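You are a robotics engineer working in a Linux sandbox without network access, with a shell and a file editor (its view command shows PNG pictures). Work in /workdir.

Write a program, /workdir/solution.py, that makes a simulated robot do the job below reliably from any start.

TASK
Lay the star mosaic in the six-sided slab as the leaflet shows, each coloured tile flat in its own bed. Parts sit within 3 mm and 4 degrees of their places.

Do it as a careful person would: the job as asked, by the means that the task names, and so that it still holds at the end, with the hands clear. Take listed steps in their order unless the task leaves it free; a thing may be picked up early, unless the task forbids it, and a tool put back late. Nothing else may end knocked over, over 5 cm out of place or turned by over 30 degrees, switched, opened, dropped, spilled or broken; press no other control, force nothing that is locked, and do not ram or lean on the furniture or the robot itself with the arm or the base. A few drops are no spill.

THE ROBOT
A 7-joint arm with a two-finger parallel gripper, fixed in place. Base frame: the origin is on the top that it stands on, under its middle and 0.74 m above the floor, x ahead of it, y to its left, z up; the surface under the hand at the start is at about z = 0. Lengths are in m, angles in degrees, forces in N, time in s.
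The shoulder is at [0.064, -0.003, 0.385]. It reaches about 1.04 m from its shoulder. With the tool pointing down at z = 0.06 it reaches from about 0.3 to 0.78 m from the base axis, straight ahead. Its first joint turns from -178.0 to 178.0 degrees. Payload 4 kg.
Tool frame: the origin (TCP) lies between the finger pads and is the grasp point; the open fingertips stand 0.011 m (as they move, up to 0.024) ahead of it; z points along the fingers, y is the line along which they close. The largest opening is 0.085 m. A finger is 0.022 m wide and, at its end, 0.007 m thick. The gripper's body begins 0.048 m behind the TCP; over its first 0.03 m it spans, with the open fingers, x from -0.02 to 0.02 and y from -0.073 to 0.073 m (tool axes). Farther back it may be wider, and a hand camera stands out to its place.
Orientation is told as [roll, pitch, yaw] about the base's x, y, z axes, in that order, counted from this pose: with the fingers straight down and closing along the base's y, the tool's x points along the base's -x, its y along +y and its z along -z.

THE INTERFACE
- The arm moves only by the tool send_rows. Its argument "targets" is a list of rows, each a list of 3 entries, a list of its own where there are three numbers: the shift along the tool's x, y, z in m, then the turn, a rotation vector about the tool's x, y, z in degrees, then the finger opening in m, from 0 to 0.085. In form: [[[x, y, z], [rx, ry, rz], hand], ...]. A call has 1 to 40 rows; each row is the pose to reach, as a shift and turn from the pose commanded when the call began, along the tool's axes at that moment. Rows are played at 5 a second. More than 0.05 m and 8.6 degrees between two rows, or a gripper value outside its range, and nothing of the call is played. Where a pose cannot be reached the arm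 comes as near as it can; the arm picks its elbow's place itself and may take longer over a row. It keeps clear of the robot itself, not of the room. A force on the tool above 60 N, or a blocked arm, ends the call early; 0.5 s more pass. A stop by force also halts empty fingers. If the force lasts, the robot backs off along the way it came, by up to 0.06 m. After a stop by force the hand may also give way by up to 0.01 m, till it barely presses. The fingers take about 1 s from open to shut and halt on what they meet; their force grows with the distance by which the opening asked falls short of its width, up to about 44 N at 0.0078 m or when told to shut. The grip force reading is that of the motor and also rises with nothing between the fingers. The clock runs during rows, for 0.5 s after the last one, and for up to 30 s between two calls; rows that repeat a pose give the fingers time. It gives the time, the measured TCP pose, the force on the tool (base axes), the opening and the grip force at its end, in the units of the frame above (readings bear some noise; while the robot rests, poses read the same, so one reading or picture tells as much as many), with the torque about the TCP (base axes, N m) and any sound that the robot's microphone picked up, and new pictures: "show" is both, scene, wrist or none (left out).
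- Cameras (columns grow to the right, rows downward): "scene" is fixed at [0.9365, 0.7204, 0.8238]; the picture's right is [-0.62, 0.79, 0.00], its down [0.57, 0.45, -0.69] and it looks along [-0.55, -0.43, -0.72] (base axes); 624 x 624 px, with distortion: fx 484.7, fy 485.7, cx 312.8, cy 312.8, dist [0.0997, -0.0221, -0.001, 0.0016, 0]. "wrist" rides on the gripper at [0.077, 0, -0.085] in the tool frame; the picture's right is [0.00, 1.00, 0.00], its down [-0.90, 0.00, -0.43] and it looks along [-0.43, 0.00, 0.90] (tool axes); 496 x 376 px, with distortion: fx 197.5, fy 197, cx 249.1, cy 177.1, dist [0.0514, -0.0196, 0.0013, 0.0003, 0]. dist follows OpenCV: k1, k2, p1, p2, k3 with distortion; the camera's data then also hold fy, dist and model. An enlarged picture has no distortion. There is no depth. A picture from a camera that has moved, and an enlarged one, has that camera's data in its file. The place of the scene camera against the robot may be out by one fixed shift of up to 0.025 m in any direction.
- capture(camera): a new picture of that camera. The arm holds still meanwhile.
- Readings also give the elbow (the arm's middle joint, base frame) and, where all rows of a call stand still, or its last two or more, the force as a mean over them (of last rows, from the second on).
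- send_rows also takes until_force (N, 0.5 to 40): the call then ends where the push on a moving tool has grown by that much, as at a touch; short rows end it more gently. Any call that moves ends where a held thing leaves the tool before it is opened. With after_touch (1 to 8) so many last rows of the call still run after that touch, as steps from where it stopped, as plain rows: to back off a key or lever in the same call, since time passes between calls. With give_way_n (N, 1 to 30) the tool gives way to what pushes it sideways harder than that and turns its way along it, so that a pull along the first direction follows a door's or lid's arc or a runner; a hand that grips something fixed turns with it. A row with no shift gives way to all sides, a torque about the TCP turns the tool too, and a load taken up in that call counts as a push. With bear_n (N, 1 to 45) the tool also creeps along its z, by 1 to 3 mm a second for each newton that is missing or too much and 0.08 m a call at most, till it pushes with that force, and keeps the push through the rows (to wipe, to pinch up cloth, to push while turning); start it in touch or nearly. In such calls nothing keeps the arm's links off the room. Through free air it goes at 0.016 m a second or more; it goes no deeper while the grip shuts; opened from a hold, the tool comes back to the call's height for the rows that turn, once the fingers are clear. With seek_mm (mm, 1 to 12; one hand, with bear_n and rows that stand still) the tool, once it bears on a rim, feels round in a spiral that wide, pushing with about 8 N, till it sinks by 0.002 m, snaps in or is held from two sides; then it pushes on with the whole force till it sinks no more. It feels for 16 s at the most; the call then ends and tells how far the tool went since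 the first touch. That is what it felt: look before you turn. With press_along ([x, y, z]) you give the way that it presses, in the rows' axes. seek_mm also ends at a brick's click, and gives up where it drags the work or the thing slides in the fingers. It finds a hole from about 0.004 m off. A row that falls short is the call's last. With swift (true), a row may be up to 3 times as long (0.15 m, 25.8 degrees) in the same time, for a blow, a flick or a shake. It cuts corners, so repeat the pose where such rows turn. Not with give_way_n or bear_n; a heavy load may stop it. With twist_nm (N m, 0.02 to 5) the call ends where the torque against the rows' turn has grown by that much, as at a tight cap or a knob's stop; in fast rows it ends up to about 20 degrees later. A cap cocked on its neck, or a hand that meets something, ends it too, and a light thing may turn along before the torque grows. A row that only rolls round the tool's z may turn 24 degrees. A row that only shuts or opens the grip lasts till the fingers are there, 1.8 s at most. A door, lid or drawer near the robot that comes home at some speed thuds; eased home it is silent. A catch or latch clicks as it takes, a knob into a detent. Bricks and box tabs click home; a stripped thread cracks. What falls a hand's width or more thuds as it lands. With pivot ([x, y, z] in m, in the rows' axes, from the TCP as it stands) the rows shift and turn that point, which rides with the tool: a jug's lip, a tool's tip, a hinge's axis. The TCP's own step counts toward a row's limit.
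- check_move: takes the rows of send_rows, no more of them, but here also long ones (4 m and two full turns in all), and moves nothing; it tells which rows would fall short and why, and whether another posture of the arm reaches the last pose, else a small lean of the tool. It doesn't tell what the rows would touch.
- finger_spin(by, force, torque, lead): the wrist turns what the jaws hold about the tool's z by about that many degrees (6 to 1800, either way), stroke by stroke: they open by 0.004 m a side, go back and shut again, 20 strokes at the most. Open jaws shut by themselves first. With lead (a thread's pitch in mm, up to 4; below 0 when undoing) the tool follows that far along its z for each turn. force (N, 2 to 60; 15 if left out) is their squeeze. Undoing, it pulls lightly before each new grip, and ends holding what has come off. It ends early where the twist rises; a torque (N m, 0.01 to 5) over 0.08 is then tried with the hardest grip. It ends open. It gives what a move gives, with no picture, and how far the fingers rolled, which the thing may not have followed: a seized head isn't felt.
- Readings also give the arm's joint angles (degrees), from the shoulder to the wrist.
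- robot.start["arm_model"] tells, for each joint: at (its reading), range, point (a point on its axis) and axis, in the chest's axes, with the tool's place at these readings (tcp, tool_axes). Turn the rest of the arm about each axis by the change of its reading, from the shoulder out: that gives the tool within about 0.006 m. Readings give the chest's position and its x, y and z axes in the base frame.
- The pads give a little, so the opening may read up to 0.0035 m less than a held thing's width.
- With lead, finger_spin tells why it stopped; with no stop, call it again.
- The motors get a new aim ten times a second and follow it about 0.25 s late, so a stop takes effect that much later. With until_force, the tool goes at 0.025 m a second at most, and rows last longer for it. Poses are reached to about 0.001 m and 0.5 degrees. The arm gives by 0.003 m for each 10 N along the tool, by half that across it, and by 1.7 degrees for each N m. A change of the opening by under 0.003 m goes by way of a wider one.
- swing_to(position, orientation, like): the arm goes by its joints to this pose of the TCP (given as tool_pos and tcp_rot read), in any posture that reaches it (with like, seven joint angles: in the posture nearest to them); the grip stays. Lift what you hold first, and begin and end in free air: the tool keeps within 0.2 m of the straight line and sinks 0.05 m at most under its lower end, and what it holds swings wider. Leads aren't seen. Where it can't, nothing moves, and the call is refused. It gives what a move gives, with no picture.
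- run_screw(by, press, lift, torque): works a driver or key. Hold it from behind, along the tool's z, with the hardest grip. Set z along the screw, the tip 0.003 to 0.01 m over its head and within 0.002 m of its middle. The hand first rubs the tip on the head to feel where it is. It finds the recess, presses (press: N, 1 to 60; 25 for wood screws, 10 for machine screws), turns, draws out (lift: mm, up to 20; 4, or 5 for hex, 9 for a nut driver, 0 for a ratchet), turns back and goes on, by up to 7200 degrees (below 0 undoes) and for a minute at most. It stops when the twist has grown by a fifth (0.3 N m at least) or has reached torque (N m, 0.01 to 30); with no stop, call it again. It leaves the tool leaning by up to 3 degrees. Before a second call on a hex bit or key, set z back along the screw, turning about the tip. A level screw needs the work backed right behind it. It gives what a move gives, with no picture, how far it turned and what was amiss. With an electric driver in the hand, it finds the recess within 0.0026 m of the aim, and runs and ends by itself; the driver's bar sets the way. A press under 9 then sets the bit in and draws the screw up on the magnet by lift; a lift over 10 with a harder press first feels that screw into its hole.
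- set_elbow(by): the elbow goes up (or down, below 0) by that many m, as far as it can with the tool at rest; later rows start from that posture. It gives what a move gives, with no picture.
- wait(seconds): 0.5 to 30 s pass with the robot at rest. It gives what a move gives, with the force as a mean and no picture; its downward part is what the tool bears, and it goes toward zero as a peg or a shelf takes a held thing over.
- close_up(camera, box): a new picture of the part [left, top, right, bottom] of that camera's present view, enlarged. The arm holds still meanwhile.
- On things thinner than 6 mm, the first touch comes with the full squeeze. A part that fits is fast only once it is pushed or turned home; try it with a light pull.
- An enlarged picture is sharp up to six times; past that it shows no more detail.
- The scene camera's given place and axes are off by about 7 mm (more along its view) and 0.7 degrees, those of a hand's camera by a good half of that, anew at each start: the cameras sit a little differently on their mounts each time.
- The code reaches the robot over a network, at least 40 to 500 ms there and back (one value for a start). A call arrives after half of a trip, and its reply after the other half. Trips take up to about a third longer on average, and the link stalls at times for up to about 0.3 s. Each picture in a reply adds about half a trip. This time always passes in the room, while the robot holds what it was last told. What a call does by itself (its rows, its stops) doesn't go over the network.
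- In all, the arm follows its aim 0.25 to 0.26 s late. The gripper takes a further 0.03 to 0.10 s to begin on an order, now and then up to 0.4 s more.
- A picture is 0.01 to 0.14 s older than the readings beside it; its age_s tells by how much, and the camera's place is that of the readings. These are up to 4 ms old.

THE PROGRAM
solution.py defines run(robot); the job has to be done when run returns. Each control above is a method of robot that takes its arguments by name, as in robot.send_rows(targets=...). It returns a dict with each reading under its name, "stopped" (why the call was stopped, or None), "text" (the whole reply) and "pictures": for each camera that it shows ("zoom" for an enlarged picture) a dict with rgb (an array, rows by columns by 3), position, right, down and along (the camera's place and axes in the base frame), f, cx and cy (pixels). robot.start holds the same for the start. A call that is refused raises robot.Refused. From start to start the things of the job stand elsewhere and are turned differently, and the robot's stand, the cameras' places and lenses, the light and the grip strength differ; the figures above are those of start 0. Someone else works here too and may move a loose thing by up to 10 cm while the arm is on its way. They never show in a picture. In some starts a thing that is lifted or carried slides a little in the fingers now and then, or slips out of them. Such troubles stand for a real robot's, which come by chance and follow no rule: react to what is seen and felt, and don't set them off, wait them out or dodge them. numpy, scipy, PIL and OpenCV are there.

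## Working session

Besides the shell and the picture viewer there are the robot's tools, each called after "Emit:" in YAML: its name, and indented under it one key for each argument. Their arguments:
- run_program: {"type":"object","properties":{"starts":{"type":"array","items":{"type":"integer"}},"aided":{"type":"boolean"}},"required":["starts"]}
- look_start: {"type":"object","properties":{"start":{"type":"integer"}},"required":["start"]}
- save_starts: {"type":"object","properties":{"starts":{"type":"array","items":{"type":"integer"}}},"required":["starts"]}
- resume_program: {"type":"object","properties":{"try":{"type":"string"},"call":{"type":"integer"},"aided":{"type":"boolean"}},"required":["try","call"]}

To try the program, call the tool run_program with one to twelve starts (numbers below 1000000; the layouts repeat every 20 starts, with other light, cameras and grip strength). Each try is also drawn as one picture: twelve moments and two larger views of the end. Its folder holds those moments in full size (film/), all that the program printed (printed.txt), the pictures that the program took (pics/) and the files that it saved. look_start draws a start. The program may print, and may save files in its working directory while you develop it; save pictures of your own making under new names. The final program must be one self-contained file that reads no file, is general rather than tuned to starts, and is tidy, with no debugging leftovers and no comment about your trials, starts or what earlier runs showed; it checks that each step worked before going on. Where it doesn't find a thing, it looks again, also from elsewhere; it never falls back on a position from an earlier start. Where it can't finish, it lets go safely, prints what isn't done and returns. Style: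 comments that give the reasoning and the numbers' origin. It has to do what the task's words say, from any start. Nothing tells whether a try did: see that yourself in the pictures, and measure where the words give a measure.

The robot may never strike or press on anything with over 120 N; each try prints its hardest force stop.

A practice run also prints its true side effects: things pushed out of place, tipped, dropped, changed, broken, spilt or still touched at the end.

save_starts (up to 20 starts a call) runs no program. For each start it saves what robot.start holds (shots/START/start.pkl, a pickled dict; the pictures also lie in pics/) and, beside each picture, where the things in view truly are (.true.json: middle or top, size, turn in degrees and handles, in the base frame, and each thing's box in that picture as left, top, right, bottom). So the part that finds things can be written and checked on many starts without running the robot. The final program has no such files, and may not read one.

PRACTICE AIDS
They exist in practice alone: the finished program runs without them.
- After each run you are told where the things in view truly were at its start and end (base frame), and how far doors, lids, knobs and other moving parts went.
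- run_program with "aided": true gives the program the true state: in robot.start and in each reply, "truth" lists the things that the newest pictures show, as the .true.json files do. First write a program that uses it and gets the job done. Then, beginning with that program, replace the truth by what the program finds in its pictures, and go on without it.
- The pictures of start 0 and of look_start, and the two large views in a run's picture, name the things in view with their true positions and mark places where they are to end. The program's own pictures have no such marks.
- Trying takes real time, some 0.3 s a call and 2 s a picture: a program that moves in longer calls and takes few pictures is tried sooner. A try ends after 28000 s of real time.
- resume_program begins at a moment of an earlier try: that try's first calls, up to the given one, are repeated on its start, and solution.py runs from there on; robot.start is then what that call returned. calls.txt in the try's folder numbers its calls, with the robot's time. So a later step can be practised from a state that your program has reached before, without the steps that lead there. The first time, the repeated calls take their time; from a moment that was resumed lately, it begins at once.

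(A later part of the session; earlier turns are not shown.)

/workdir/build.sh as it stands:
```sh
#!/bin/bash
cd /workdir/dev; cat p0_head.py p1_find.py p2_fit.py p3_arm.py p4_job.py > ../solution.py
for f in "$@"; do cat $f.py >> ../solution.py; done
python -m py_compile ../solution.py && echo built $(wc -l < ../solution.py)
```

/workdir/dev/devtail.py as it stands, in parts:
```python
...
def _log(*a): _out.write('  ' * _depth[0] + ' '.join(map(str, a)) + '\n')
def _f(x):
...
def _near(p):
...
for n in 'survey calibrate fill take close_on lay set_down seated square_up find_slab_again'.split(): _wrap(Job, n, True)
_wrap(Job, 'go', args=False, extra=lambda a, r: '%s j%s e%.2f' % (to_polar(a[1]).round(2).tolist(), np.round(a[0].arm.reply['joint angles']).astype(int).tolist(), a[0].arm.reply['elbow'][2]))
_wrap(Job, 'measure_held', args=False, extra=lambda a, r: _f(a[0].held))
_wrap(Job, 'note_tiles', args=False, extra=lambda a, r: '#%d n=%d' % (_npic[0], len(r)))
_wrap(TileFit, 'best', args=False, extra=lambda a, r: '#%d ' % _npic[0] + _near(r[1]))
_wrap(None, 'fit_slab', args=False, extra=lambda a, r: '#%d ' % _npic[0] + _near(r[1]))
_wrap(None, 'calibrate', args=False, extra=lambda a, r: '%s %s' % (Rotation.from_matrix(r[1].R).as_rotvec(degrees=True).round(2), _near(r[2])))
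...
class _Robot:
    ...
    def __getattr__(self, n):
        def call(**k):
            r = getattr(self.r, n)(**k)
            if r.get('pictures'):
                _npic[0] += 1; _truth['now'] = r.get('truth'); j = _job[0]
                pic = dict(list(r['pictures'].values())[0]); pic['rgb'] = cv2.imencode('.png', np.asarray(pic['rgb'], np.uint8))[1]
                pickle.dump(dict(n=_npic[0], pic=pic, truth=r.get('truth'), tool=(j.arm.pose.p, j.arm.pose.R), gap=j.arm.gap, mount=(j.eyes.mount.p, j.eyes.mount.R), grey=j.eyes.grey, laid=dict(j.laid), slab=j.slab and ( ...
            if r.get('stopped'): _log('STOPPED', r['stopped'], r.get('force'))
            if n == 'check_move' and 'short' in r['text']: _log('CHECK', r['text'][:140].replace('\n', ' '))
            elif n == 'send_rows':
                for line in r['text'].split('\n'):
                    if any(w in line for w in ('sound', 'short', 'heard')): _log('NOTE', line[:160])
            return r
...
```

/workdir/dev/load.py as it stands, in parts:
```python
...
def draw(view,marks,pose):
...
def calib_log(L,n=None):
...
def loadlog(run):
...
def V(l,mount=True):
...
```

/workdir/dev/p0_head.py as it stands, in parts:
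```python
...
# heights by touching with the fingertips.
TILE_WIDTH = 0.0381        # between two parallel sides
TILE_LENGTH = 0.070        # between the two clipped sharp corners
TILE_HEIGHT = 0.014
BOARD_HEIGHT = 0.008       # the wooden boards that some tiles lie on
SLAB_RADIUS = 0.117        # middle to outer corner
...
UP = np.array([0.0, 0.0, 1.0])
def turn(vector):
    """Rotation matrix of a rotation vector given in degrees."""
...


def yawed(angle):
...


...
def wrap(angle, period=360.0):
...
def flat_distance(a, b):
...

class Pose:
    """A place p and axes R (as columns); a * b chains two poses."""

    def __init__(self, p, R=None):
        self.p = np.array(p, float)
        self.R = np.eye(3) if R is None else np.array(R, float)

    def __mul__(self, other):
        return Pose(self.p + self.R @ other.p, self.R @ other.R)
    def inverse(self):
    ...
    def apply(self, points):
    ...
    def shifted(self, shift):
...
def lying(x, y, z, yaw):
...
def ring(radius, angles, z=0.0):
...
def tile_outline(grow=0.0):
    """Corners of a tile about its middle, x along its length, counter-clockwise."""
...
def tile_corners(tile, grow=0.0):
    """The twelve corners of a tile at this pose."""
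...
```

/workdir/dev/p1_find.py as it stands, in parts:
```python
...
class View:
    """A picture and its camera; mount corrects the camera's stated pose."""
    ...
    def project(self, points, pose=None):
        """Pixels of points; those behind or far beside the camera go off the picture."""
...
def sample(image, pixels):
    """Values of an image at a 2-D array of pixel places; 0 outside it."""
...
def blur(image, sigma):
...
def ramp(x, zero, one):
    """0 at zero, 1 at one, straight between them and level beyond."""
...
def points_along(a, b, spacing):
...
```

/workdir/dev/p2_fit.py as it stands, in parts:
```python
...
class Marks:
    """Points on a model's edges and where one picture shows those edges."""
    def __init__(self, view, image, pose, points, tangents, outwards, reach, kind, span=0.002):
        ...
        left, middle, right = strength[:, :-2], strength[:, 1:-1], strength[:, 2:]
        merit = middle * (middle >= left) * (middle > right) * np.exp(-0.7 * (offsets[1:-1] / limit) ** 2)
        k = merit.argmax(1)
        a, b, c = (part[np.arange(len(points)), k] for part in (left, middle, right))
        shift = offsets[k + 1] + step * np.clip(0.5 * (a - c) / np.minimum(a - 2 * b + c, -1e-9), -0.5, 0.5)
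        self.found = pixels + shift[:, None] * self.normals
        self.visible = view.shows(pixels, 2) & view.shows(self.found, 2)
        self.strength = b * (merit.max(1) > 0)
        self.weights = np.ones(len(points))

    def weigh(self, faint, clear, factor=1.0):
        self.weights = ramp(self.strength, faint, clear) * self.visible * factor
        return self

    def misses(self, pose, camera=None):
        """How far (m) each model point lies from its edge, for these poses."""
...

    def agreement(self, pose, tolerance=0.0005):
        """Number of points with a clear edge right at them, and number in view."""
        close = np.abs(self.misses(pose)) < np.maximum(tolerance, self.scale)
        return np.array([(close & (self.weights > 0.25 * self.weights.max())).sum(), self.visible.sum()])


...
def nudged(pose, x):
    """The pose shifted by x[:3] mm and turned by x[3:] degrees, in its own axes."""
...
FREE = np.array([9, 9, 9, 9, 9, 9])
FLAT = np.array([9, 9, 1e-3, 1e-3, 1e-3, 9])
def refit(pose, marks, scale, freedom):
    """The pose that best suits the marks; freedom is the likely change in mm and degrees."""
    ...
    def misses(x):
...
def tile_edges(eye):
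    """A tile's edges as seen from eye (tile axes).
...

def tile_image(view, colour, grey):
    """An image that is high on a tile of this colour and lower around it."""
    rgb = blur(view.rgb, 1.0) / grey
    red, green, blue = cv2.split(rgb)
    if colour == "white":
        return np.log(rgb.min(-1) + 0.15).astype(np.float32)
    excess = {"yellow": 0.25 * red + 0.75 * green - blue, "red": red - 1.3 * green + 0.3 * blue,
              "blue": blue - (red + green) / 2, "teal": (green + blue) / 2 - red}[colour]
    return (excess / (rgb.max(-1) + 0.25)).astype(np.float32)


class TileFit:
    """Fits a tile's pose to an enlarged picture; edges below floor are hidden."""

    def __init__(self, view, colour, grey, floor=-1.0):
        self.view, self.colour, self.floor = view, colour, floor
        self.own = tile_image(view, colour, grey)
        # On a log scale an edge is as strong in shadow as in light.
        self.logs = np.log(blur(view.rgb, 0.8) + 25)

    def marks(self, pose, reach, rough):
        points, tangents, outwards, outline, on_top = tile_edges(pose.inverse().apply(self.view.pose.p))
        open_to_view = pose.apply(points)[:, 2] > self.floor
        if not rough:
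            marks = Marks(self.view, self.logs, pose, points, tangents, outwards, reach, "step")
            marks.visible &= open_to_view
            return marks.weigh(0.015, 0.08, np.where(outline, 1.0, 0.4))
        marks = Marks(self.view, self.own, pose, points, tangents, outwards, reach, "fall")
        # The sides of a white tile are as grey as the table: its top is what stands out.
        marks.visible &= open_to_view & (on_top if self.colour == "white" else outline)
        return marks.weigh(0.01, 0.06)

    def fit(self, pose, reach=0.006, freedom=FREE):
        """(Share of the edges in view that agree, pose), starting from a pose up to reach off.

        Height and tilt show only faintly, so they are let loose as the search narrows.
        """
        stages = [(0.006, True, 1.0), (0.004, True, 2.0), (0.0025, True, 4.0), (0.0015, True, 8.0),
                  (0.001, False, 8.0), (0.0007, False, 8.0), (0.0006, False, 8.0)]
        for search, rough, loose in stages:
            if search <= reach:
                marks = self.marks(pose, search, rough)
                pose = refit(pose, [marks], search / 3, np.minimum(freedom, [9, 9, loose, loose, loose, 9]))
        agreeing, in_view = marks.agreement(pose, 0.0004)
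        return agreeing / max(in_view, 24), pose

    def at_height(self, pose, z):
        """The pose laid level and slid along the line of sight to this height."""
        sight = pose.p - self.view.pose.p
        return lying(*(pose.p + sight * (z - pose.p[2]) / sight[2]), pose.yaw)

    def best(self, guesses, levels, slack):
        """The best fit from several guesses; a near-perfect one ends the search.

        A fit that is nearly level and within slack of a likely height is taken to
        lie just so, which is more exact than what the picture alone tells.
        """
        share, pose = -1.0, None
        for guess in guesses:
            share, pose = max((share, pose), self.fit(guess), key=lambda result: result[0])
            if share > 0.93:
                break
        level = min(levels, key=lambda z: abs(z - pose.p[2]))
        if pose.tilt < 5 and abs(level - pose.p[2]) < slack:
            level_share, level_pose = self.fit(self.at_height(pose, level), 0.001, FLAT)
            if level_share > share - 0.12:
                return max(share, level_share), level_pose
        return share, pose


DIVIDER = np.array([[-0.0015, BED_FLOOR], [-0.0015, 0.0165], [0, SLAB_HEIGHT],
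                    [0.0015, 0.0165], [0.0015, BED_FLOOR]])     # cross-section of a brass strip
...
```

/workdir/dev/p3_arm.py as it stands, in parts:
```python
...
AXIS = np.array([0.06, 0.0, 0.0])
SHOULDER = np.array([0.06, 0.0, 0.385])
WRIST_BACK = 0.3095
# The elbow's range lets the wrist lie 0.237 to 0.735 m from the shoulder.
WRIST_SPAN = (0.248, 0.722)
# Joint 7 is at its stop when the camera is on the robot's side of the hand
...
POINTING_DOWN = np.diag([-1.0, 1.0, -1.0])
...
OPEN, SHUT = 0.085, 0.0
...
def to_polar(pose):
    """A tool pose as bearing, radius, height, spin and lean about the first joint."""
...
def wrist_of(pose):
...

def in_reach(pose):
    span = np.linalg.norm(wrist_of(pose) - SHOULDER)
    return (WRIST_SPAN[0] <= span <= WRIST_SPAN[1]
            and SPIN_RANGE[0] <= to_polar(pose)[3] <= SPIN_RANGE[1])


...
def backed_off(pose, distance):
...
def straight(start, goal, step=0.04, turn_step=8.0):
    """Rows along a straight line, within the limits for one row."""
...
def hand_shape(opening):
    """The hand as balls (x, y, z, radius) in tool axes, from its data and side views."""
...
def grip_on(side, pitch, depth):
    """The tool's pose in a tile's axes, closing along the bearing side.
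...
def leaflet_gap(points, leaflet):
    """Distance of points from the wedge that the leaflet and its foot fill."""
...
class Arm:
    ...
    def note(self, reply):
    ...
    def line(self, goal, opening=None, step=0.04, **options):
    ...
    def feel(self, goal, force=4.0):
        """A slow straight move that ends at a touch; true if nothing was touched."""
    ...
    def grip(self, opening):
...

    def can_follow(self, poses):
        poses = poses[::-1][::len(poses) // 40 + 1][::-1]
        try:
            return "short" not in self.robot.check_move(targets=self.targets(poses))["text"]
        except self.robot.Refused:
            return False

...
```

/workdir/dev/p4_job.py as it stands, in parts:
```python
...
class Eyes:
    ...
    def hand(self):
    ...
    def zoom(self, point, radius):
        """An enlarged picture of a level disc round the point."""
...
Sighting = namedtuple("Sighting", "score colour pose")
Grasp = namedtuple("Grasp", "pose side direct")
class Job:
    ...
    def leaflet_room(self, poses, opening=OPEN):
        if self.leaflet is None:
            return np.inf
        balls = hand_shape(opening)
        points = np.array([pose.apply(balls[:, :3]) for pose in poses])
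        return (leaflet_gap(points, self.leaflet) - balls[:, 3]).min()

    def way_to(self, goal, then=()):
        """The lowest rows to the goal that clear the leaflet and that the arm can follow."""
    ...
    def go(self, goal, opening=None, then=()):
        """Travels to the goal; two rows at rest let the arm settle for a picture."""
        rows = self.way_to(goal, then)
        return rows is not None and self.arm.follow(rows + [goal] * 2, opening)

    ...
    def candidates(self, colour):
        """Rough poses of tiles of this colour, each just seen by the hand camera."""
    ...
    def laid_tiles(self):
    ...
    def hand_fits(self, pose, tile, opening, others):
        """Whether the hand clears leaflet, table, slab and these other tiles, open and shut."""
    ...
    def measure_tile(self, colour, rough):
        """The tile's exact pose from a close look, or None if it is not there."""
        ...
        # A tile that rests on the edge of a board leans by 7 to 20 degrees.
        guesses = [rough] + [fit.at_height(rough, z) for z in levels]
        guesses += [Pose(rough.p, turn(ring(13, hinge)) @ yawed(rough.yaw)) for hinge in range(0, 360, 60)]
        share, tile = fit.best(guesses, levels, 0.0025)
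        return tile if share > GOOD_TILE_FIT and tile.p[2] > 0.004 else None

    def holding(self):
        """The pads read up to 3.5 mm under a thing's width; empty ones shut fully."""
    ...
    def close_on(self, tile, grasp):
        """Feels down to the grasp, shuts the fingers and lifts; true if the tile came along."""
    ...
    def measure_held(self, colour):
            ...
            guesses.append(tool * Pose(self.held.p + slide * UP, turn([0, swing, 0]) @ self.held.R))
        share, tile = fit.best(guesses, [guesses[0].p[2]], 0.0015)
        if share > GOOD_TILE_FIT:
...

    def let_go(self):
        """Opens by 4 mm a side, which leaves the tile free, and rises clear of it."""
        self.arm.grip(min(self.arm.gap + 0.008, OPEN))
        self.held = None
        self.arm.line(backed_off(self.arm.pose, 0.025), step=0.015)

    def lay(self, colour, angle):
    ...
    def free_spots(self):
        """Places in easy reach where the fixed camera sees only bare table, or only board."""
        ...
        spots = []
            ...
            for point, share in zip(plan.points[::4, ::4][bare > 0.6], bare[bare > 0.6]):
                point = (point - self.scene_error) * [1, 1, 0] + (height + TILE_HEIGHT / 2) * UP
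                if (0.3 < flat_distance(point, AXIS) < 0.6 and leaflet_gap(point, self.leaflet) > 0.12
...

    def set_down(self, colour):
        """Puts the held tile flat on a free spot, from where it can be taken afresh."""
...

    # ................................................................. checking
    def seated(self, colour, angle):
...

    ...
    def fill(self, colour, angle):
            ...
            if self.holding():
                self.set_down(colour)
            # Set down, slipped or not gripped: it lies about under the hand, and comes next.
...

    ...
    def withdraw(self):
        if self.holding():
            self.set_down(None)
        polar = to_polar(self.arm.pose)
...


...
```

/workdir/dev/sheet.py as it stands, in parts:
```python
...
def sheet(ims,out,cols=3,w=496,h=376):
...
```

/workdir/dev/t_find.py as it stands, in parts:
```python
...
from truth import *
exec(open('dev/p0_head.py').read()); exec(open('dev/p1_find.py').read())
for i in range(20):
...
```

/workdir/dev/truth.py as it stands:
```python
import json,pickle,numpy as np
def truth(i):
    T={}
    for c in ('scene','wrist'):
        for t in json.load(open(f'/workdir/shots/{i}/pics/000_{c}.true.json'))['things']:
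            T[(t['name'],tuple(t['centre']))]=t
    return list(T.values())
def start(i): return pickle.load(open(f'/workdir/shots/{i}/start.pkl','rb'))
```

View /workdir/view/a.png

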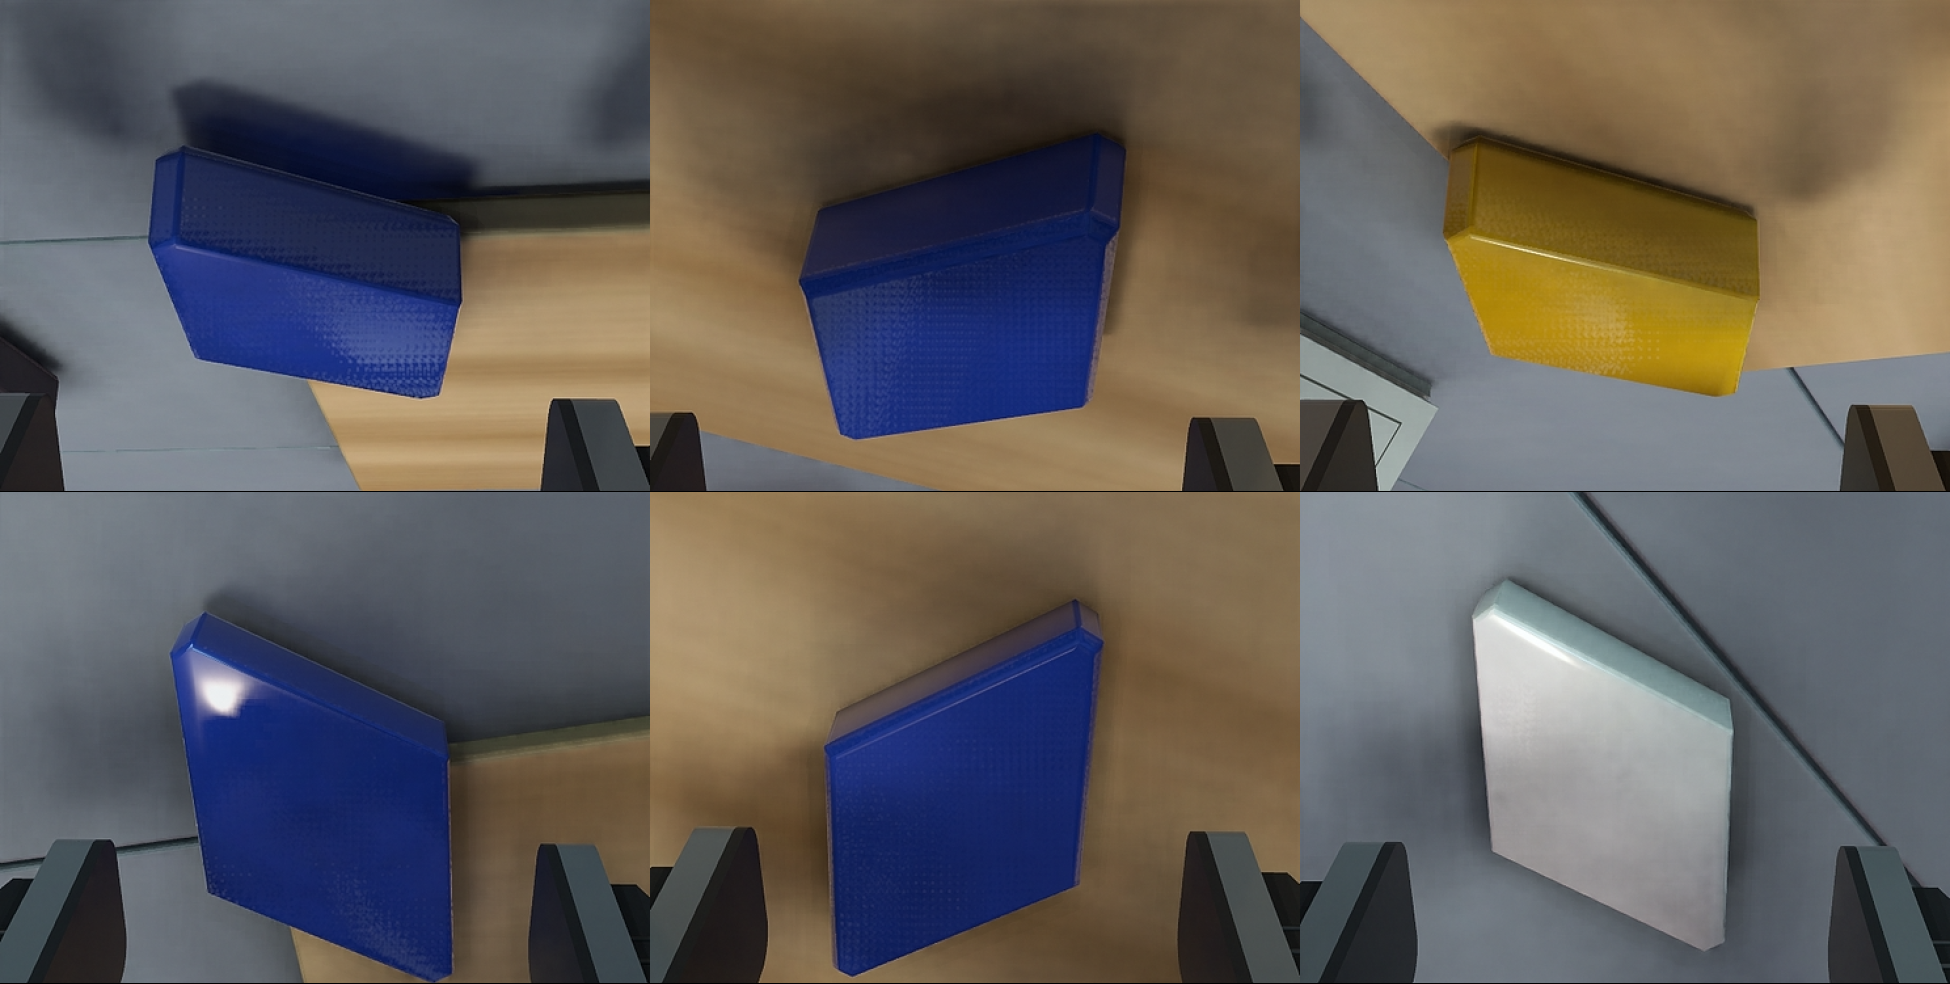

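```bash
cd /workdir; cat > dev/t5.py <<'E'
exec(open('/workdir/dev/load.py').read())
from scipy.optimize import least_squares
from scipy.spatial import ConvexHull
items=[]
for run,lst in (('008',[(33,'blue'),(41,'blue'),(19,'yellow'),(32,'blue'),(40,'blue'),(18,'yellow'),(34,'blue'),(20,'yellow')]),('007',[(67,'teal'),(70,'teal'),(73,'teal'),(20,'yellow')])):
    D=loadlog(run)
    for n,col in lst:
        if run=='008' and n in(34,20): continue
        l=D[n]; v=V(l); t=min([t for t in l['truth'] if t['name']==col+' tile'],key=lambda t:flat_distance(t['centre'],l['tool'][0]))
        F=TileFit(v,col,l['grey']); q,p=F.fit(lying(*t['centre'],t['yaw']),0.006,FLAT)
        # silhouette points, densely
        own=F.own; px=v.project(tile_corners(p,-0.0005)); hull=cv2.convexHull(px.astype(np.float32))[:,0]; c=hull.mean(0); pts=[]
        for a,b in zip(hull,np.roll(hull,-1,0)):
            d=b-a; L=np.linalg.norm(d); nrm=np.array([d[1],-d[0]])/L; nrm*=np.sign(nrm@(a-c))
            for s in np.arange(1,L,2):
                o=np.arange(-10,10.1,.25); g=(a+d*s/L)[None]+o[:,None]*nrm; pr=sample(own,g[None])[0]; sl=pr[:-4]-pr[4:]; k=sl.argmax()
                if sl[k]>0.03: pts.append(g[k+2])
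        items.append((v,p,t['tilt']>90,np.array(pts)))
def solid(x):
    global TILE_WIDTH,TILE_LENGTH
    W,L,a,b,d,c=x/1000; TILE_WIDTH,TILE_LENGTH=W,L
    return np.concatenate([tile_outline(-i)+z*UP for z,i in ((-.007,a),(-.007+b,0),(.007-c,0),(.007,d))])
def res(x):
    S=solid(x[:6]); out=[]
    for k,(v,p,fl,pts) in enumerate(items):
        y=x[6+4*k:10+4*k]; pp=nudged(p,np.array([y[0],y[1],y[3],0,0,y[2]]))
        E=ConvexHull(v.project(pp.apply(S*[1,1,-1 if fl else 1]))).equations
        out.append((pts@E[:,:2].T+E[:,2]).max(1)); out.append([y[3]*3])
    return np.concatenate(out)
x0=np.r_[38.1,70,1.5,2.5,.6,.6,np.zeros(4*len(items))]
r=least_squares(res,x0,loss='cauchy',f_scale=0.5,diff_step=None,x_scale=1)
print(r.x[:6].round(2),np.median(abs(r.fun)),r.x[9::4].round(2))
E
python dev/t5.py
```

```text
[38.42 69.91  2.15  2.37  0.38  1.42] 0.24893880351422126 [-0.82  0.03 -0.77 -1.15 -2.65 -0.68 -1.17  0.09 -1.78 -0.26]
```

```bash
cd /workdir; python - <<'E'
s=open('dev/p0_head.py').read()
s=s.replace("TILE_WIDTH = 0.0381 ","TILE_WIDTH = 0.0383 ")
s=s.replace('''BOARD_HEIGHT =''','''# A tile's wall from the bottom up, as (height over its middle, inset). The wide
# chamfer underneath, which leads it into a bed, is all that marks its back.
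TILE_PROFILE = ((-0.007, 0.0022), (-0.0046, 0.0), (0.0062, 0.0), (0.007, 0.0008))
BOARD_HEIGHT =''')
open('dev/p0_head.py','w').write(s)
s=open('dev/p2_fit.py').read()
a=s.index('BEVEL = '); b=s.index('def tile_image')
s=s[:a]+'''def tile_edges(face_up):
    """Points on a tile's edges: rows of place, direction and the normals of both faces."""
    profile = TILE_PROFILE if face_up else [(-z, inset) for z, inset in TILE_PROFILE[::-1]]
    rings = np.array([tile_outline(-inset) + z * UP for z, inset in profile])
    walls = np.cross(np.roll(rings, -1, 1)[:-1] - rings[:-1], rings[1:] - rings[:-1])
    walls /= np.linalg.norm(walls, axis=-1, keepdims=True)
    normals = np.concatenate([np.tile(-UP, (1, 6, 1)), walls, np.tile(UP, (1, 6, 1))])
    edges = []
    for k in range(6):
        edges += [(rings[j, k], rings[j, (k + 1) % 6], normals[j, k], normals[j + 1, k]) for j in range(4)]
        edges.append((rings[1, k], rings[2, k], normals[2, k - 1], normals[2, k]))
    return np.array([(point, (b - a) / np.linalg.norm(b - a), first, second)
                     for a, b, first, second in edges for point in points_along(a, b, 0.0045)])


TILE_EDGES = {face_up: tile_edges(face_up) for face_up in (True, False)}


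'''+s[b:]
a=s.index('class TileFit'); b=s.index('DIVIDER = ')
s=s[:a]+'''class TileFit:
    """Fits a tile's pose to an enlarged picture; edges below floor are hidden."""

    def __init__(self, view, colour, grey, floor=-1.0, face_up=True):
        self.view, self.floor, self.face_up = view, floor, face_up
        self.own = tile_image(view, colour, grey)
        # On a log scale an edge is as strong in shadow as in light.
        self.logs = np.log(blur(view.rgb, 0.8) + 25)
        # The sides of a white tile may be as grey as the table; then its top is what stands out.
        self.guides = ("outline", "top") if colour == "white" else ("outline",)

    def marks(self, pose, reach, guide=None):
        """Marks on all edges in sight, or for a rough search on the guiding ones."""
        points, tangents, lower, upper = TILE_EDGES[self.face_up].transpose(1, 0, 2)
        sight = pose.inverse().apply(self.view.pose.p) - points
        sight /= np.linalg.norm(sight, axis=1, keepdims=True)
        facing = np.array([(lower * sight).sum(1), (upper * sight).sum(1)])
        outline = (facing.min(0) < 0) & (facing.max(0) > 0)
        # The wall's upper edge shows within the outline too, unless it is seen at a glance.
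        crease = (np.abs(lower[:, 2]) < 0.1) & (upper[:, 2] > 0.1) & (facing.min(0) > 0.1)
        top = crease | (outline & (upper[:, 2] > 0.1))
        chosen = {"outline": outline, "top": top, None: outline | crease}[guide]
        outwards = np.where(outline[:, None], lower + upper, lower - upper)
        outwards -= sight * (outwards * sight).sum(1, keepdims=True)
        image, kind = (self.own, "fall") if guide else (self.logs, "step")
        marks = Marks(self.view, image, pose, points[chosen], tangents[chosen], outwards[chosen], reach, kind)
        marks.visible &= pose.apply(marks.points)[:, 2] > self.floor
        return marks.weigh(0.01, 0.06) if guide else marks.weigh(0.015, 0.08, np.where(outline[chosen], 1, 0.3))

    def fit(self, guess, reach=0.006, freedom=FREE):
        """(Share of the edges in view that agree, pose), starting from a pose up to reach off.

        Height and tilt show only faintly, so they are let loose as the search narrows.
        """
        results = []
        for guide in self.guides:
            pose = guess
            for search, loose in ((0.006, 1), (0.004, 2), (0.0025, 4), (0.0015, 8),
                                  (0.001, 8), (0.0007, 8), (0.0006, 8)):
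                if search <= reach:
                    marks = self.marks(pose, search, guide if search > 0.001 else None)
                    pose = refit(pose, [marks], search / 3, np.minimum(freedom, [9, 9, loose, loose, loose, 9]))
            agreeing, in_view = marks.agreement(pose, 0.0004)
            results.append((agreeing / max(in_view, 24), pose))
        return best_of(results)

    def at_height(self, pose, z):
        """The pose laid level and slid along the line of sight to this height."""
        sight = pose.p - self.view.pose.p
        return lying(*(pose.p + sight * (z - pose.p[2]) / sight[2]), pose.yaw)

    def best(self, guesses, levels):
        """The best fit: level at one of the likely heights, unless a free one is clearly better.

        A known height is more exact than what the picture alone tells.
        """
        level = best_of([self.fit(self.at_height(guesses[0], z), freedom=FLAT) for z in levels])
        free = (0.0, None)
        for guess in [level[1]] + guesses:
            if max(level[0], free[0]) < 0.92:
                free = best_of([free, self.fit(guess)])
        return free if free[0] > level[0] + 0.1 else level


'''+s[b:]
open('dev/p2_fit.py','w').write(s)
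s=open('dev/p0_head.py').read()
s=s.replace('''class Pose:''','''def best_of(results):
    """Of several (score, thing) pairs, the one with the highest score."""
    return max(results, key=lambda result: result[0])


class Pose:''')
open('dev/p0_head.py','w').write(s)
E
cat > dev/t_tile.py <<'E'
exec(open('/workdir/dev/load.py').read())
ims=[]; Z=[]
def test(tag,v,col,g,t):
    c=np.array(t['centre']); rng=np.random.default_rng(1); t0=time.time()
    rough=lying(*(c[:2]+rng.normal(0,.002,2)),0.009,t['yaw']+rng.uniform(-6,6))
    F=TileFit(v,col,g,face_up=t['tilt']<90)
    G=[rough]+[Pose(rough.p+.003*UP, turn(ring(13, h)) @ yawed(rough.yaw)) for h in range(0, 360, 60)]
    q,p=F.best(G,(.007,.015)); q2,p2=F.fit(p,0.001); Z.append((col=='white',q,(p2.p[2]-c[2])*1000,abs(p2.tilt-t['tilt']%180)))
    if q<0.9 or t['tilt'] or abs(p.p[2]-c[2])>0.001 or p.tilt:
        print(tag,col,'tilt',t['tilt'],'q %.2f'%q,((p.p-c)*1000).round(1),'yaw %.1f tilt %.1f'%(wrap(p.yaw-t['yaw'],180),p.tilt),'free %.2f z %.1f t %.1f'%(q2,Z[-1][2],p2.tilt),'%.1fs'%(time.time()-t0))
        if q<0.9: ims.append(draw(v,[F.marks(p,0.0006)],p))
for run in ('006_start6','006_start7','006_start17'):
    L=pickle.load(open(f'runs/{run}/log.pkl','rb'))
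    _,g,q,mount,slab,ts=calib_log(L)
    for l in L:
        if l['tag']!='near': continue
        t=min([t for t in l['truth'] if t['name']==l['name']],key=lambda t:flat_distance(t['centre'],l['at']))
        test(run,View(l['pic'],mount),l['name'].split()[0],g,t)
for run,lst in (('008',[(33,'blue'),(41,'blue'),(19,'yellow'),(32,'blue'),(40,'blue'),(18,'yellow'),(14,'white')]),('007',[(67,'teal'),(70,'teal'),(73,'teal'),(20,'yellow'),(18,'yellow')])):
    D=loadlog(run)
    for n,col in lst:
        l=D[n]; test(f'{run}#{n}',V(l),col,l['grey'],min([t for t in l['truth'] if t['name']==col+' tile'],key=lambda t:flat_distance(t['centre'],l['tool'][0])))
Z=np.array(Z)
for w in (0,1): print(Z[Z[:,0]==w].mean(0).round(2),Z[Z[:,0]==w].std(0).round(2))
if ims: sheet(ims[:6],'view/a.png',3,600,455)
E
python dev/t_tile.py
```

```text
006_start6 yellow tilt 0 q 0.94 [-0.7  0.6 -0. ] yaw 0.1 tilt 0.0 free 0.94 z -1.2 t 0.7 0.1s
006_start6 blue tilt 0 q 1.00 [-1.7  0.4 -1.9] yaw -0.2 tilt 2.1 free 0.95 z -1.9 t 2.8 0.1s
006_start6 red tilt 0 q 0.90 [-0.9  1.1 -0. ] yaw -0.3 tilt 0.0 free 1.00 z -1.3 t 0.8 0.1s
006_start6 teal tilt 0 q 0.90 [-1.   0.7 -0. ] yaw -0.1 tilt 0.0 free 0.92 z -0.7 t 0.4 0.2s
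006_start6 red tilt 0 q 0.92 [-1.3  1.5 -0. ] yaw -0.3 tilt 0.0 free 0.92 z -0.8 t 0.7 0.1s
006_start6 white tilt 0 q 0.98 [-1.4  0.8 -0. ] yaw 0.1 tilt 0.0 free 1.00 z -0.5 t 0.5 0.2s
006_start6 teal tilt 0 q 0.88 [-1.1  1.1 -0. ] yaw -0.4 tilt 0.0 free 0.96 z -1.5 t 1.5 0.1s
006_start6 red tilt 0 q 0.85 [-1.   0.7 -0. ] yaw -1.0 tilt 0.0 free 0.94 z -1.5 t 0.6 0.1s
006_start6 white tilt 0 q 0.94 [-0.7  1.3 -0. ] yaw -0.7 tilt 0.0 free 0.96 z -0.0 t 0.4 0.2s
006_start6 yellow tilt 0 q 0.84 [-0.3  0.7  0. ] yaw 0.4 tilt 0.0 free 0.79 z 0.1 t 0.3 0.4s
006_start6 yellow tilt 0 q 0.88 [-1.1  1.1 -0. ] yaw 0.3 tilt 0.0 free 0.96 z -0.7 t 0.5 0.2s
006_start6 blue tilt 13 q 0.87 [-2.   0.6 -2.1] yaw -0.1 tilt 11.2 free 0.87 z -2.1 t 11.2 0.5s
006_start7 blue tilt 0 q 0.90 [ 1.2  1.7 -0. ] yaw 0.9 tilt 0.0 free 0.92 z -1.0 t 1.0 0.2s
006_start7 yellow tilt 0 q 0.87 [ 1.2  1.5 -0. ] yaw 0.9 tilt 0.0 free 0.90 z -0.8 t 1.4 0.2s
006_start7 red tilt 0 q 0.87 [ 0.9  1.2 -0. ] yaw 0.9 tilt 0.0 free 0.92 z -0.5 t 1.3 0.1s
006_start7 red tilt 12 q 1.00 [ 0.1 -0.1 -1.7] yaw 1.1 tilt 11.9 free 1.00 z -1.2 t 10.6 0.2s
006_start7 white tilt 0 q 1.00 [ 1.   1.3 -0. ] yaw 0.4 tilt 0.0 free 1.00 z -0.1 t 0.6 0.2s
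006_start7 teal tilt 0 q 0.87 [ 0.9  1.1 -0. ] yaw 0.8 tilt 0.0 free 0.96 z -0.9 t 0.4 0.1s
006_start7 teal tilt 0 q 0.94 [ 0.5  0.1 -0. ] yaw 1.1 tilt 0.0 free 0.87 z -1.1 t 1.4 0.1s
006_start7 yellow tilt 0 q 0.83 [ 0.7  0.7 -0. ] yaw 1.4 tilt 0.0 free 0.92 z -0.9 t 1.3 0.1s
006_start7 yellow tilt 0 q 0.94 [ 0.7  0.6 -0.8] yaw 0.6 tilt 0.7 free 0.94 z -0.8 t 0.7 0.1s
006_start7 red tilt 0 q 0.78 [ 1.5  1.1 -0. ] yaw 1.3 tilt 0.0 free 0.81 z -1.4 t 1.4 0.3s
006_start7 blue tilt 8 q 0.81 [ 0.   1.4 -1.6] yaw -0.0 tilt 9.0 free 0.77 z -1.7 t 10.2 0.2s
006_start7 white tilt 0 q 0.98 [0.2 0.3 0. ] yaw 0.5 tilt 0.0 free 1.00 z 0.4 t 0.8 0.1s
006_start17 blue tilt 0 q 1.00 [ 0.9  0.  -0. ] yaw 0.8 tilt 0.0 free 0.96 z -1.1 t 0.1 0.1s
006_start17 yellow tilt 0 q 0.96 [ 1.4  0.5 -0. ] yaw 1.2 tilt 0.0 free 0.96 z -1.1 t 0.4 0.1s
006_start17 red tilt 18 q 0.95 [-0.3  0.6 -1.6] yaw 1.0 tilt 13.1 free 0.95 z -1.6 t 13.1 0.1s
006_start17 red tilt 0 q 0.87 [ 1.   1.2 -0. ] yaw 0.7 tilt 0.0 free 0.88 z -0.5 t 2.2 0.1s
006_start17 teal tilt 0 q 0.90 [ 1.4  0.4 -0. ] yaw 1.0 tilt 0.0 free 1.00 z -1.7 t 0.2 0.1s
006_start17 white tilt 0 q 0.98 [ 0.4  0.3 -0. ] yaw 1.1 tilt 0.0 free 0.98 z -0.1 t 0.3 0.1s
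006_start17 teal tilt 0 q 0.96 [ 0.5  1.1 -1.8] yaw 1.5 tilt 0.5 free 0.96 z -1.8 t 0.6 0.1s
006_start17 yellow tilt 0 q 0.90 [ 0.2  0.2 -0. ] yaw 1.5 tilt 0.0 free 0.96 z -0.9 t 0.8 0.1s
006_start17 yellow tilt 0 q 0.88 [ 0.6  1.1 -0. ] yaw 1.1 tilt 0.0 free 0.92 z -1.2 t 1.0 0.1s
006_start17 red tilt 0 q 1.00 [ 0.7  1.1 -0. ] yaw 1.2 tilt 0.0 free 1.00 z -1.2 t 0.6 0.1s
006_start17 blue tilt 0 q 0.81 [ 0.6 -0.1 -0. ] yaw 0.6 tilt 0.0 free 0.83 z -1.6 t 2.3 0.3s
006_start17 white tilt 20 q 1.00 [ 0.3  0.5 -0.3] yaw 1.0 tilt 16.0 free 1.00 z -0.3 t 16.0 0.2s
008#33 blue tilt 0 q 1.00 [ 2.2 -1.4 -0. ] yaw -1.3 tilt 0.0 free 0.92 z -0.7 t 0.7 0.3s
008#41 blue tilt 180 q 1.00 [ 1.1 -1.   0. ] yaw -0.7 tilt 0.0 free 1.00 z 0.2 t 0.8 0.1s
008#19 yellow tilt 0 q 0.82 [ 1.7  0.4 -0. ] yaw -1.2 tilt 0.0 free 0.88 z -1.2 t 0.4 0.4s
008#32 blue tilt 0 q 0.85 [ 1.  -1.1 -0. ] yaw -1.2 tilt 0.0 free 0.87 z -0.9 t 1.2 0.4s
008#40 blue tilt 180 q 0.98 [ 1.1 -1.  -0.3] yaw -0.2 tilt 1.7 free 0.98 z -0.3 t 1.8 0.3s
008#18 yellow tilt 0 q 0.92 [ 1.3 -0.9 -0. ] yaw -0.4 tilt 0.0 free 0.96 z -0.4 t 0.9 0.1s
008#14 white tilt 0 q 0.87 [ 0.7 -1.3 -0. ] yaw -0.4 tilt 0.0 free 0.92 z -0.2 t 0.3 0.2s
007#67 teal tilt 0 q 0.81 [ 1.   0.8 -0. ] yaw 0.0 tilt 0.0 free 0.81 z -2.0 t 3.5 0.5s
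007#70 teal tilt 180 q 0.90 [ 0.1  1.6 -0. ] yaw -0.6 tilt 0.0 free 0.88 z -1.9 t 1.9 0.3s
007#73 teal tilt 180 q 0.86 [ 0.1  1.9 -0. ] yaw -0.5 tilt 0.0 free 0.88 z -0.3 t 1.2 0.1s
007#20 yellow tilt 0 q 0.92 [-0.1  0.6 -0. ] yaw -0.3 tilt 0.0 free 0.98 z -0.7 t 0.4 0.1s
007#18 yellow tilt 7 q 0.92 [-0.4  0.4 -0.2] yaw -0.4 tilt 6.3 free 0.92 z -0.2 t 6.3 0.1s
[ 0.    0.9  -1.05  1.2 ] [0.   0.06 0.56 0.94]
[ 1.    0.96 -0.12  0.99] [0.   0.04 0.25 1.23]
```

```bash
cd /workdir; python - <<'E'
s=open('dev/p0_head.py').read()
s=s.replace("TILE_WIDTH = 0.0383 ","TILE_WIDTH = 0.0381 ")
open('dev/p0_head.py','w').write(s)
s=open('dev/p2_fit.py').read()
s=s.replace('''        self.weights = np.ones(len(points))

    def weigh(self, faint, clear, factor=1.0):
        self.weights = ramp(self.strength, faint, clear) * self.visible * factor
        return self
''','''        self.worth = self.weights = np.ones(len(points))

    def weigh(self, faint, clear, worth=1.0):
        self.worth = self.visible * worth
        self.weights = ramp(self.strength, faint, clear) * self.worth
        return self
''')
s=s.replace('''    def agreement(self, pose, tolerance=0.0005):
        """Number of points with a clear edge right at them, and number in view."""
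        close = np.abs(self.misses(pose)) < np.maximum(tolerance, self.scale)
        return np.array([(close & (self.weights > 0.25 * self.weights.max())).sum(), self.visible.sum()])
''','''    def agreement(self, pose):
        """Worth of the points with an edge within 0.5 mm or a pixel, and of all in view."""
        close = np.abs(self.misses(pose)) < np.maximum(0.0005, self.scale)
        return np.array([self.worth[close & (self.weights > 0.2 * self.worth)].sum(), self.worth.sum()])
''').replace("marks.agreement(pose, 0.0004)","marks.agreement(pose)")
open('dev/p2_fit.py','w').write(s)

s=open('dev/p3_arm.py').read()
s=s.replace('''WRIST_BACK = 0.3095
''','''WRIST_BACK = 0.3095
UPPER_ARM, FOREARM = 0.421, 0.314
''')
s=s.replace('''def in_reach(''','''def elbow_circle(pose):
    """The elbow's possible places: their middle, and the radii to the top and the side."""
    arm = wrist_of(pose) - SHOULDER
    span = np.linalg.norm(arm)
    along = min((UPPER_ARM ** 2 - FOREARM ** 2 + span ** 2) / (2 * span), UPPER_ARM)
    side = np.cross(arm, UP)
    side *= np.sqrt(UPPER_ARM ** 2 - along ** 2) / np.linalg.norm(side)
    return SHOULDER + arm * along / span, np.cross(side, arm / span), side


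def forearm_shape(pose):
    """Balls (x, y, z, radius) where the forearm may be; the more the hand leans,
    the further the arm swings its elbow aside."""
    middle, top, side = elbow_circle(pose)
    swing = np.radians(min(50 + pose.tilt, 100)) * np.linspace(-1, 1, 5)[:, None]
    elbows = middle + np.cos(swing) * top + np.sin(swing) * side
    points = np.linspace(wrist_of(pose), elbows, 5).reshape(-1, 3)
    return np.column_stack([points, np.full(len(points), 0.055)])


def in_reach(''')
s=s.replace('''    def can_follow(''','''    def raise_elbow(self):
        """The elbow drifts aside as the hand spins; at its highest it is clear of everything."""
        middle, top, _ = elbow_circle(self.pose)
        sunk = middle[2] + top[2] - self.reply["elbow"][2]
        if sunk > 0.03:
            self.note(self.robot.set_elbow(by=float(sunk)))

    def can_follow(''')
open('dev/p3_arm.py','w').write(s)

s=open('dev/p4_job.py').read()
s=s.replace('''        balls = hand_shape(opening)
        points = np.array([pose.apply(balls[:, :3]) for pose in poses])
        return (leaflet_gap(points, self.leaflet) - balls[:, 3]).min()
''','''        hand = hand_shape(opening)
        balls = np.concatenate([part for pose in poses for part in (
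            np.column_stack([pose.apply(hand[:, :3]), hand[:, 3]]), forearm_shape(pose))])
        return (leaflet_gap(balls[:, :3], self.leaflet) - balls[:, 3]).min()
''')
s=s.replace('''        rows = self.way_to(goal, then)
''','''        self.arm.raise_elbow()
        rows = self.way_to(goal, then)
''')
s=s.replace("fit.best(guesses, levels, 0.0025)","fit.best(guesses, levels)").replace("[guesses[0].p[2]], 0.0015)","[guesses[0].p[2]])")
s=s.replace('''        guesses = [rough] + [fit.at_height(rough, z) for z in levels]
        guesses += [Pose(rough.p, turn(ring(13, hinge)) @ yawed(rough.yaw)) for hinge in range(0, 360, 60)]
''','''        middle = fit.at_height(rough, np.mean(levels)).p
        guesses = [rough] + [Pose(middle, turn(ring(13, hinge)) @ yawed(rough.yaw)) for hinge in range(0, 360, 60)]
''')
a=s.index('    def set_down('); b=s.index('    # ................................................................. checking')
s=s[:a]+'''    def set_down(self, turn_over=False):
        """Puts the held tile on a free spot, from where it can be taken afresh.

        To be turned over, it was gripped with the hand leaning 40 degrees one way.
        With the hand at 70 the other way it stands 20 past upright, and topples.
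        """
        stance = self.held.inverse()
        if turn_over:
            stance = Pose([0, 0, 0], POINTING_DOWN @ turn([0, 70, 0])) * Pose(-self.held.p)
        stance = stance.shifted(-tile_corners(stance * self.held)[:, 2].min() * UP)
        others = [sighting.pose for sighting in self.sightings] + self.laid_tiles()
        for spot in self.free_spots():
            poses = [pose for pose in (lying(*spot, yaw) * stance for yaw in range(0, 360, 15))
                     if in_reach(pose) and in_reach(pose.shifted(0.03 * UP)) and self.leaflet_room([pose]) > 0.04
                     and self.hand_fits(pose, pose * self.held, 0.06, others)]
            # With its wrist at half reach the arm has room to spare at every joint.
            poses.sort(key=lambda pose: np.abs(to_polar(pose) - to_polar(self.arm.pose))[3:].sum()
                       + 2000 * abs(flat_distance(wrist_of(pose), AXIS) - 0.48))
            for pose in poses[:3]:
                over = pose.shifted(0.03 * UP)
                if self.holding() and self.go(over, then=straight(over, pose, 0.01)):
                    # A touch ends the descent, at the latest 4 mm under the height expected.
                    self.arm.feel(pose.shifted(-0.004 * UP), 3.0)
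                    if self.arm.pose.p[2] < pose.p[2] + 0.012:
                        return self.let_go(0.03 if turn_over else 0.008)
                    self.arm.line(over)
                    break
        if self.holding():
            self.arm.feel(self.arm.pose.shifted(-self.arm.pose.p[2] * UP), 3.0)
            self.let_go()

'''+s[b:]
s=s.replace('''    def let_go(self):
        """Opens by 4 mm a side, which leaves the tile free, and rises clear of it."""
        self.arm.grip(min(self.arm.gap + 0.008, OPEN))
        self.held = None
        self.arm.line(backed_off(self.arm.pose, 0.025), step=0.015)
''','''    def let_go(self, wider=0.008):
        """Opens only so far that the tile is free, and rises clear of it."""
        self.arm.grip(min(self.arm.gap + wider, OPEN))
        self.held = None
        self.arm.line(self.arm.pose.shifted(0.025 * UP), step=0.015)
''')
s=s.replace("+ (height + TILE_HEIGHT / 2) * UP","+ height * UP").replace("self.set_down(colour)","self.set_down()").replace("self.set_down(None)","self.set_down()")
s=s.replace("def set_down(self, turn_over=False):\n","def set_down(self, turn_over=False):\n")
open('dev/p4_job.py','w').write(s)
s=open('dev/devtail.py').read()
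s=s.replace("'%s j%s e%.2f' % (","'%s j%s sunk%.2f' % (").replace("a[0].arm.reply['elbow'][2]))","sum(elbow_circle(a[0].arm.pose)[:2])[2] - a[0].arm.reply['elbow'][2]))")
s=s.replace("            if r.get('stopped')","            if n == 'set_elbow': _log('ELBOW', k, np.round(r['joint angles']).astype(int), r['time'] - _job[0].arm.reply['time'])\n            if r.get('stopped')")
s=s.replace("_log('STOPPED', r['stopped'], r.get('force'))","_log('STOPPED', r['stopped'][:70], r.get('force'))")
s=s.replace("'#%d n=%d' % (_npic[0], len(r)))","'#%d n=%d' % (_npic[0], len(r)))\n_f0 = _f\ndef _f(x): return '%s%.2f(%.0f,%.0f)' % (x.colour[0], x.score, *x.pose.p[:2] * 1000) if isinstance(x, Sighting) else _f0(x)")
open('dev/devtail.py','w').write(s)
E
cat > dev/x_flip.py <<'E'


def _work(self):
    for colour in ('white', 'teal', 'yellow', 'red', 'blue'):
        self.sightings = [s._replace(score=s.score - 3 * abs(flat_distance(s.pose.p, AXIS) - 0.42)) for s in self.sightings]
        gen = self.candidates(colour); up = True
        for k in range(2):
            tile = next(gen, None)
            if tile is None: break
            T = [t for t in _truth['now'] if t['name'] == colour + ' tile']
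            up = not T or min(T, key=lambda t: flat_distance(t['centre'], tile.p))['tilt'] < 90
            _log('#### %s %d' % (colour, k)); self.eyes.zoom(tile.p, 0.045); _log('TOP', colour, _npic[0], _near(tile))
            for pitch, n in ((0, 2), (-40, 2)):
                opts = [tile * lying(0, 0, 0, f) * grip_on(s, pitch, 0.011) for s in (60, 120) for f in (0, 180)]
                opts = [g for g in opts if in_reach(g) and self.hand_fits(g, tile, 0.056, [])]
                opts.sort(key=lambda g: abs(to_polar(g)[3] - self.arm.spin)); g = None
                for o in opts:
                    if n and self.go(backed_off(o, 0.03), 0.056, straight(backed_off(o, 0.03), o)):
                        g = o; n -= 1
                        fit = TileFit(self.eyes.zoom(tile.p, 0.045), colour, self.eyes.grey, face_up=up)
                        _log('NEAR' if pitch == 0 else 'SIDE', colour, _npic[0])
                        if pitch == 0: q, tile = fit.best([tile], (0.007, 0.015))
            if g is None: _log('no grasp'); break
            if not self.close_on(tile, Grasp(g, 60, False)): break
            self.set_down(True)
            self.sightings.append(Sighting(3.0, colour, lying(*self.arm.pose.p[:2], 0.009, 0)))
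        tile = next(gen, None); _log('END', tile and _near(tile)); self.sightings.append(Sighting(0.1, colour, tile))
Job.work = _work
E
python dev/t_tile.py | awk '{ if ($6<0.9) print }' | tail -12; ./build.sh devtail x_flip
```

```text
008#41 blue tilt 180 q 0.89 [ 0.8 -0.8 -0. ] yaw 0.1 tilt 0.0 free 0.91 z -0.8 t 2.3 0.4s
[1.   0.99 0.56 1.17] [0.   0.02 0.27 1.4 ]
built 1591
```

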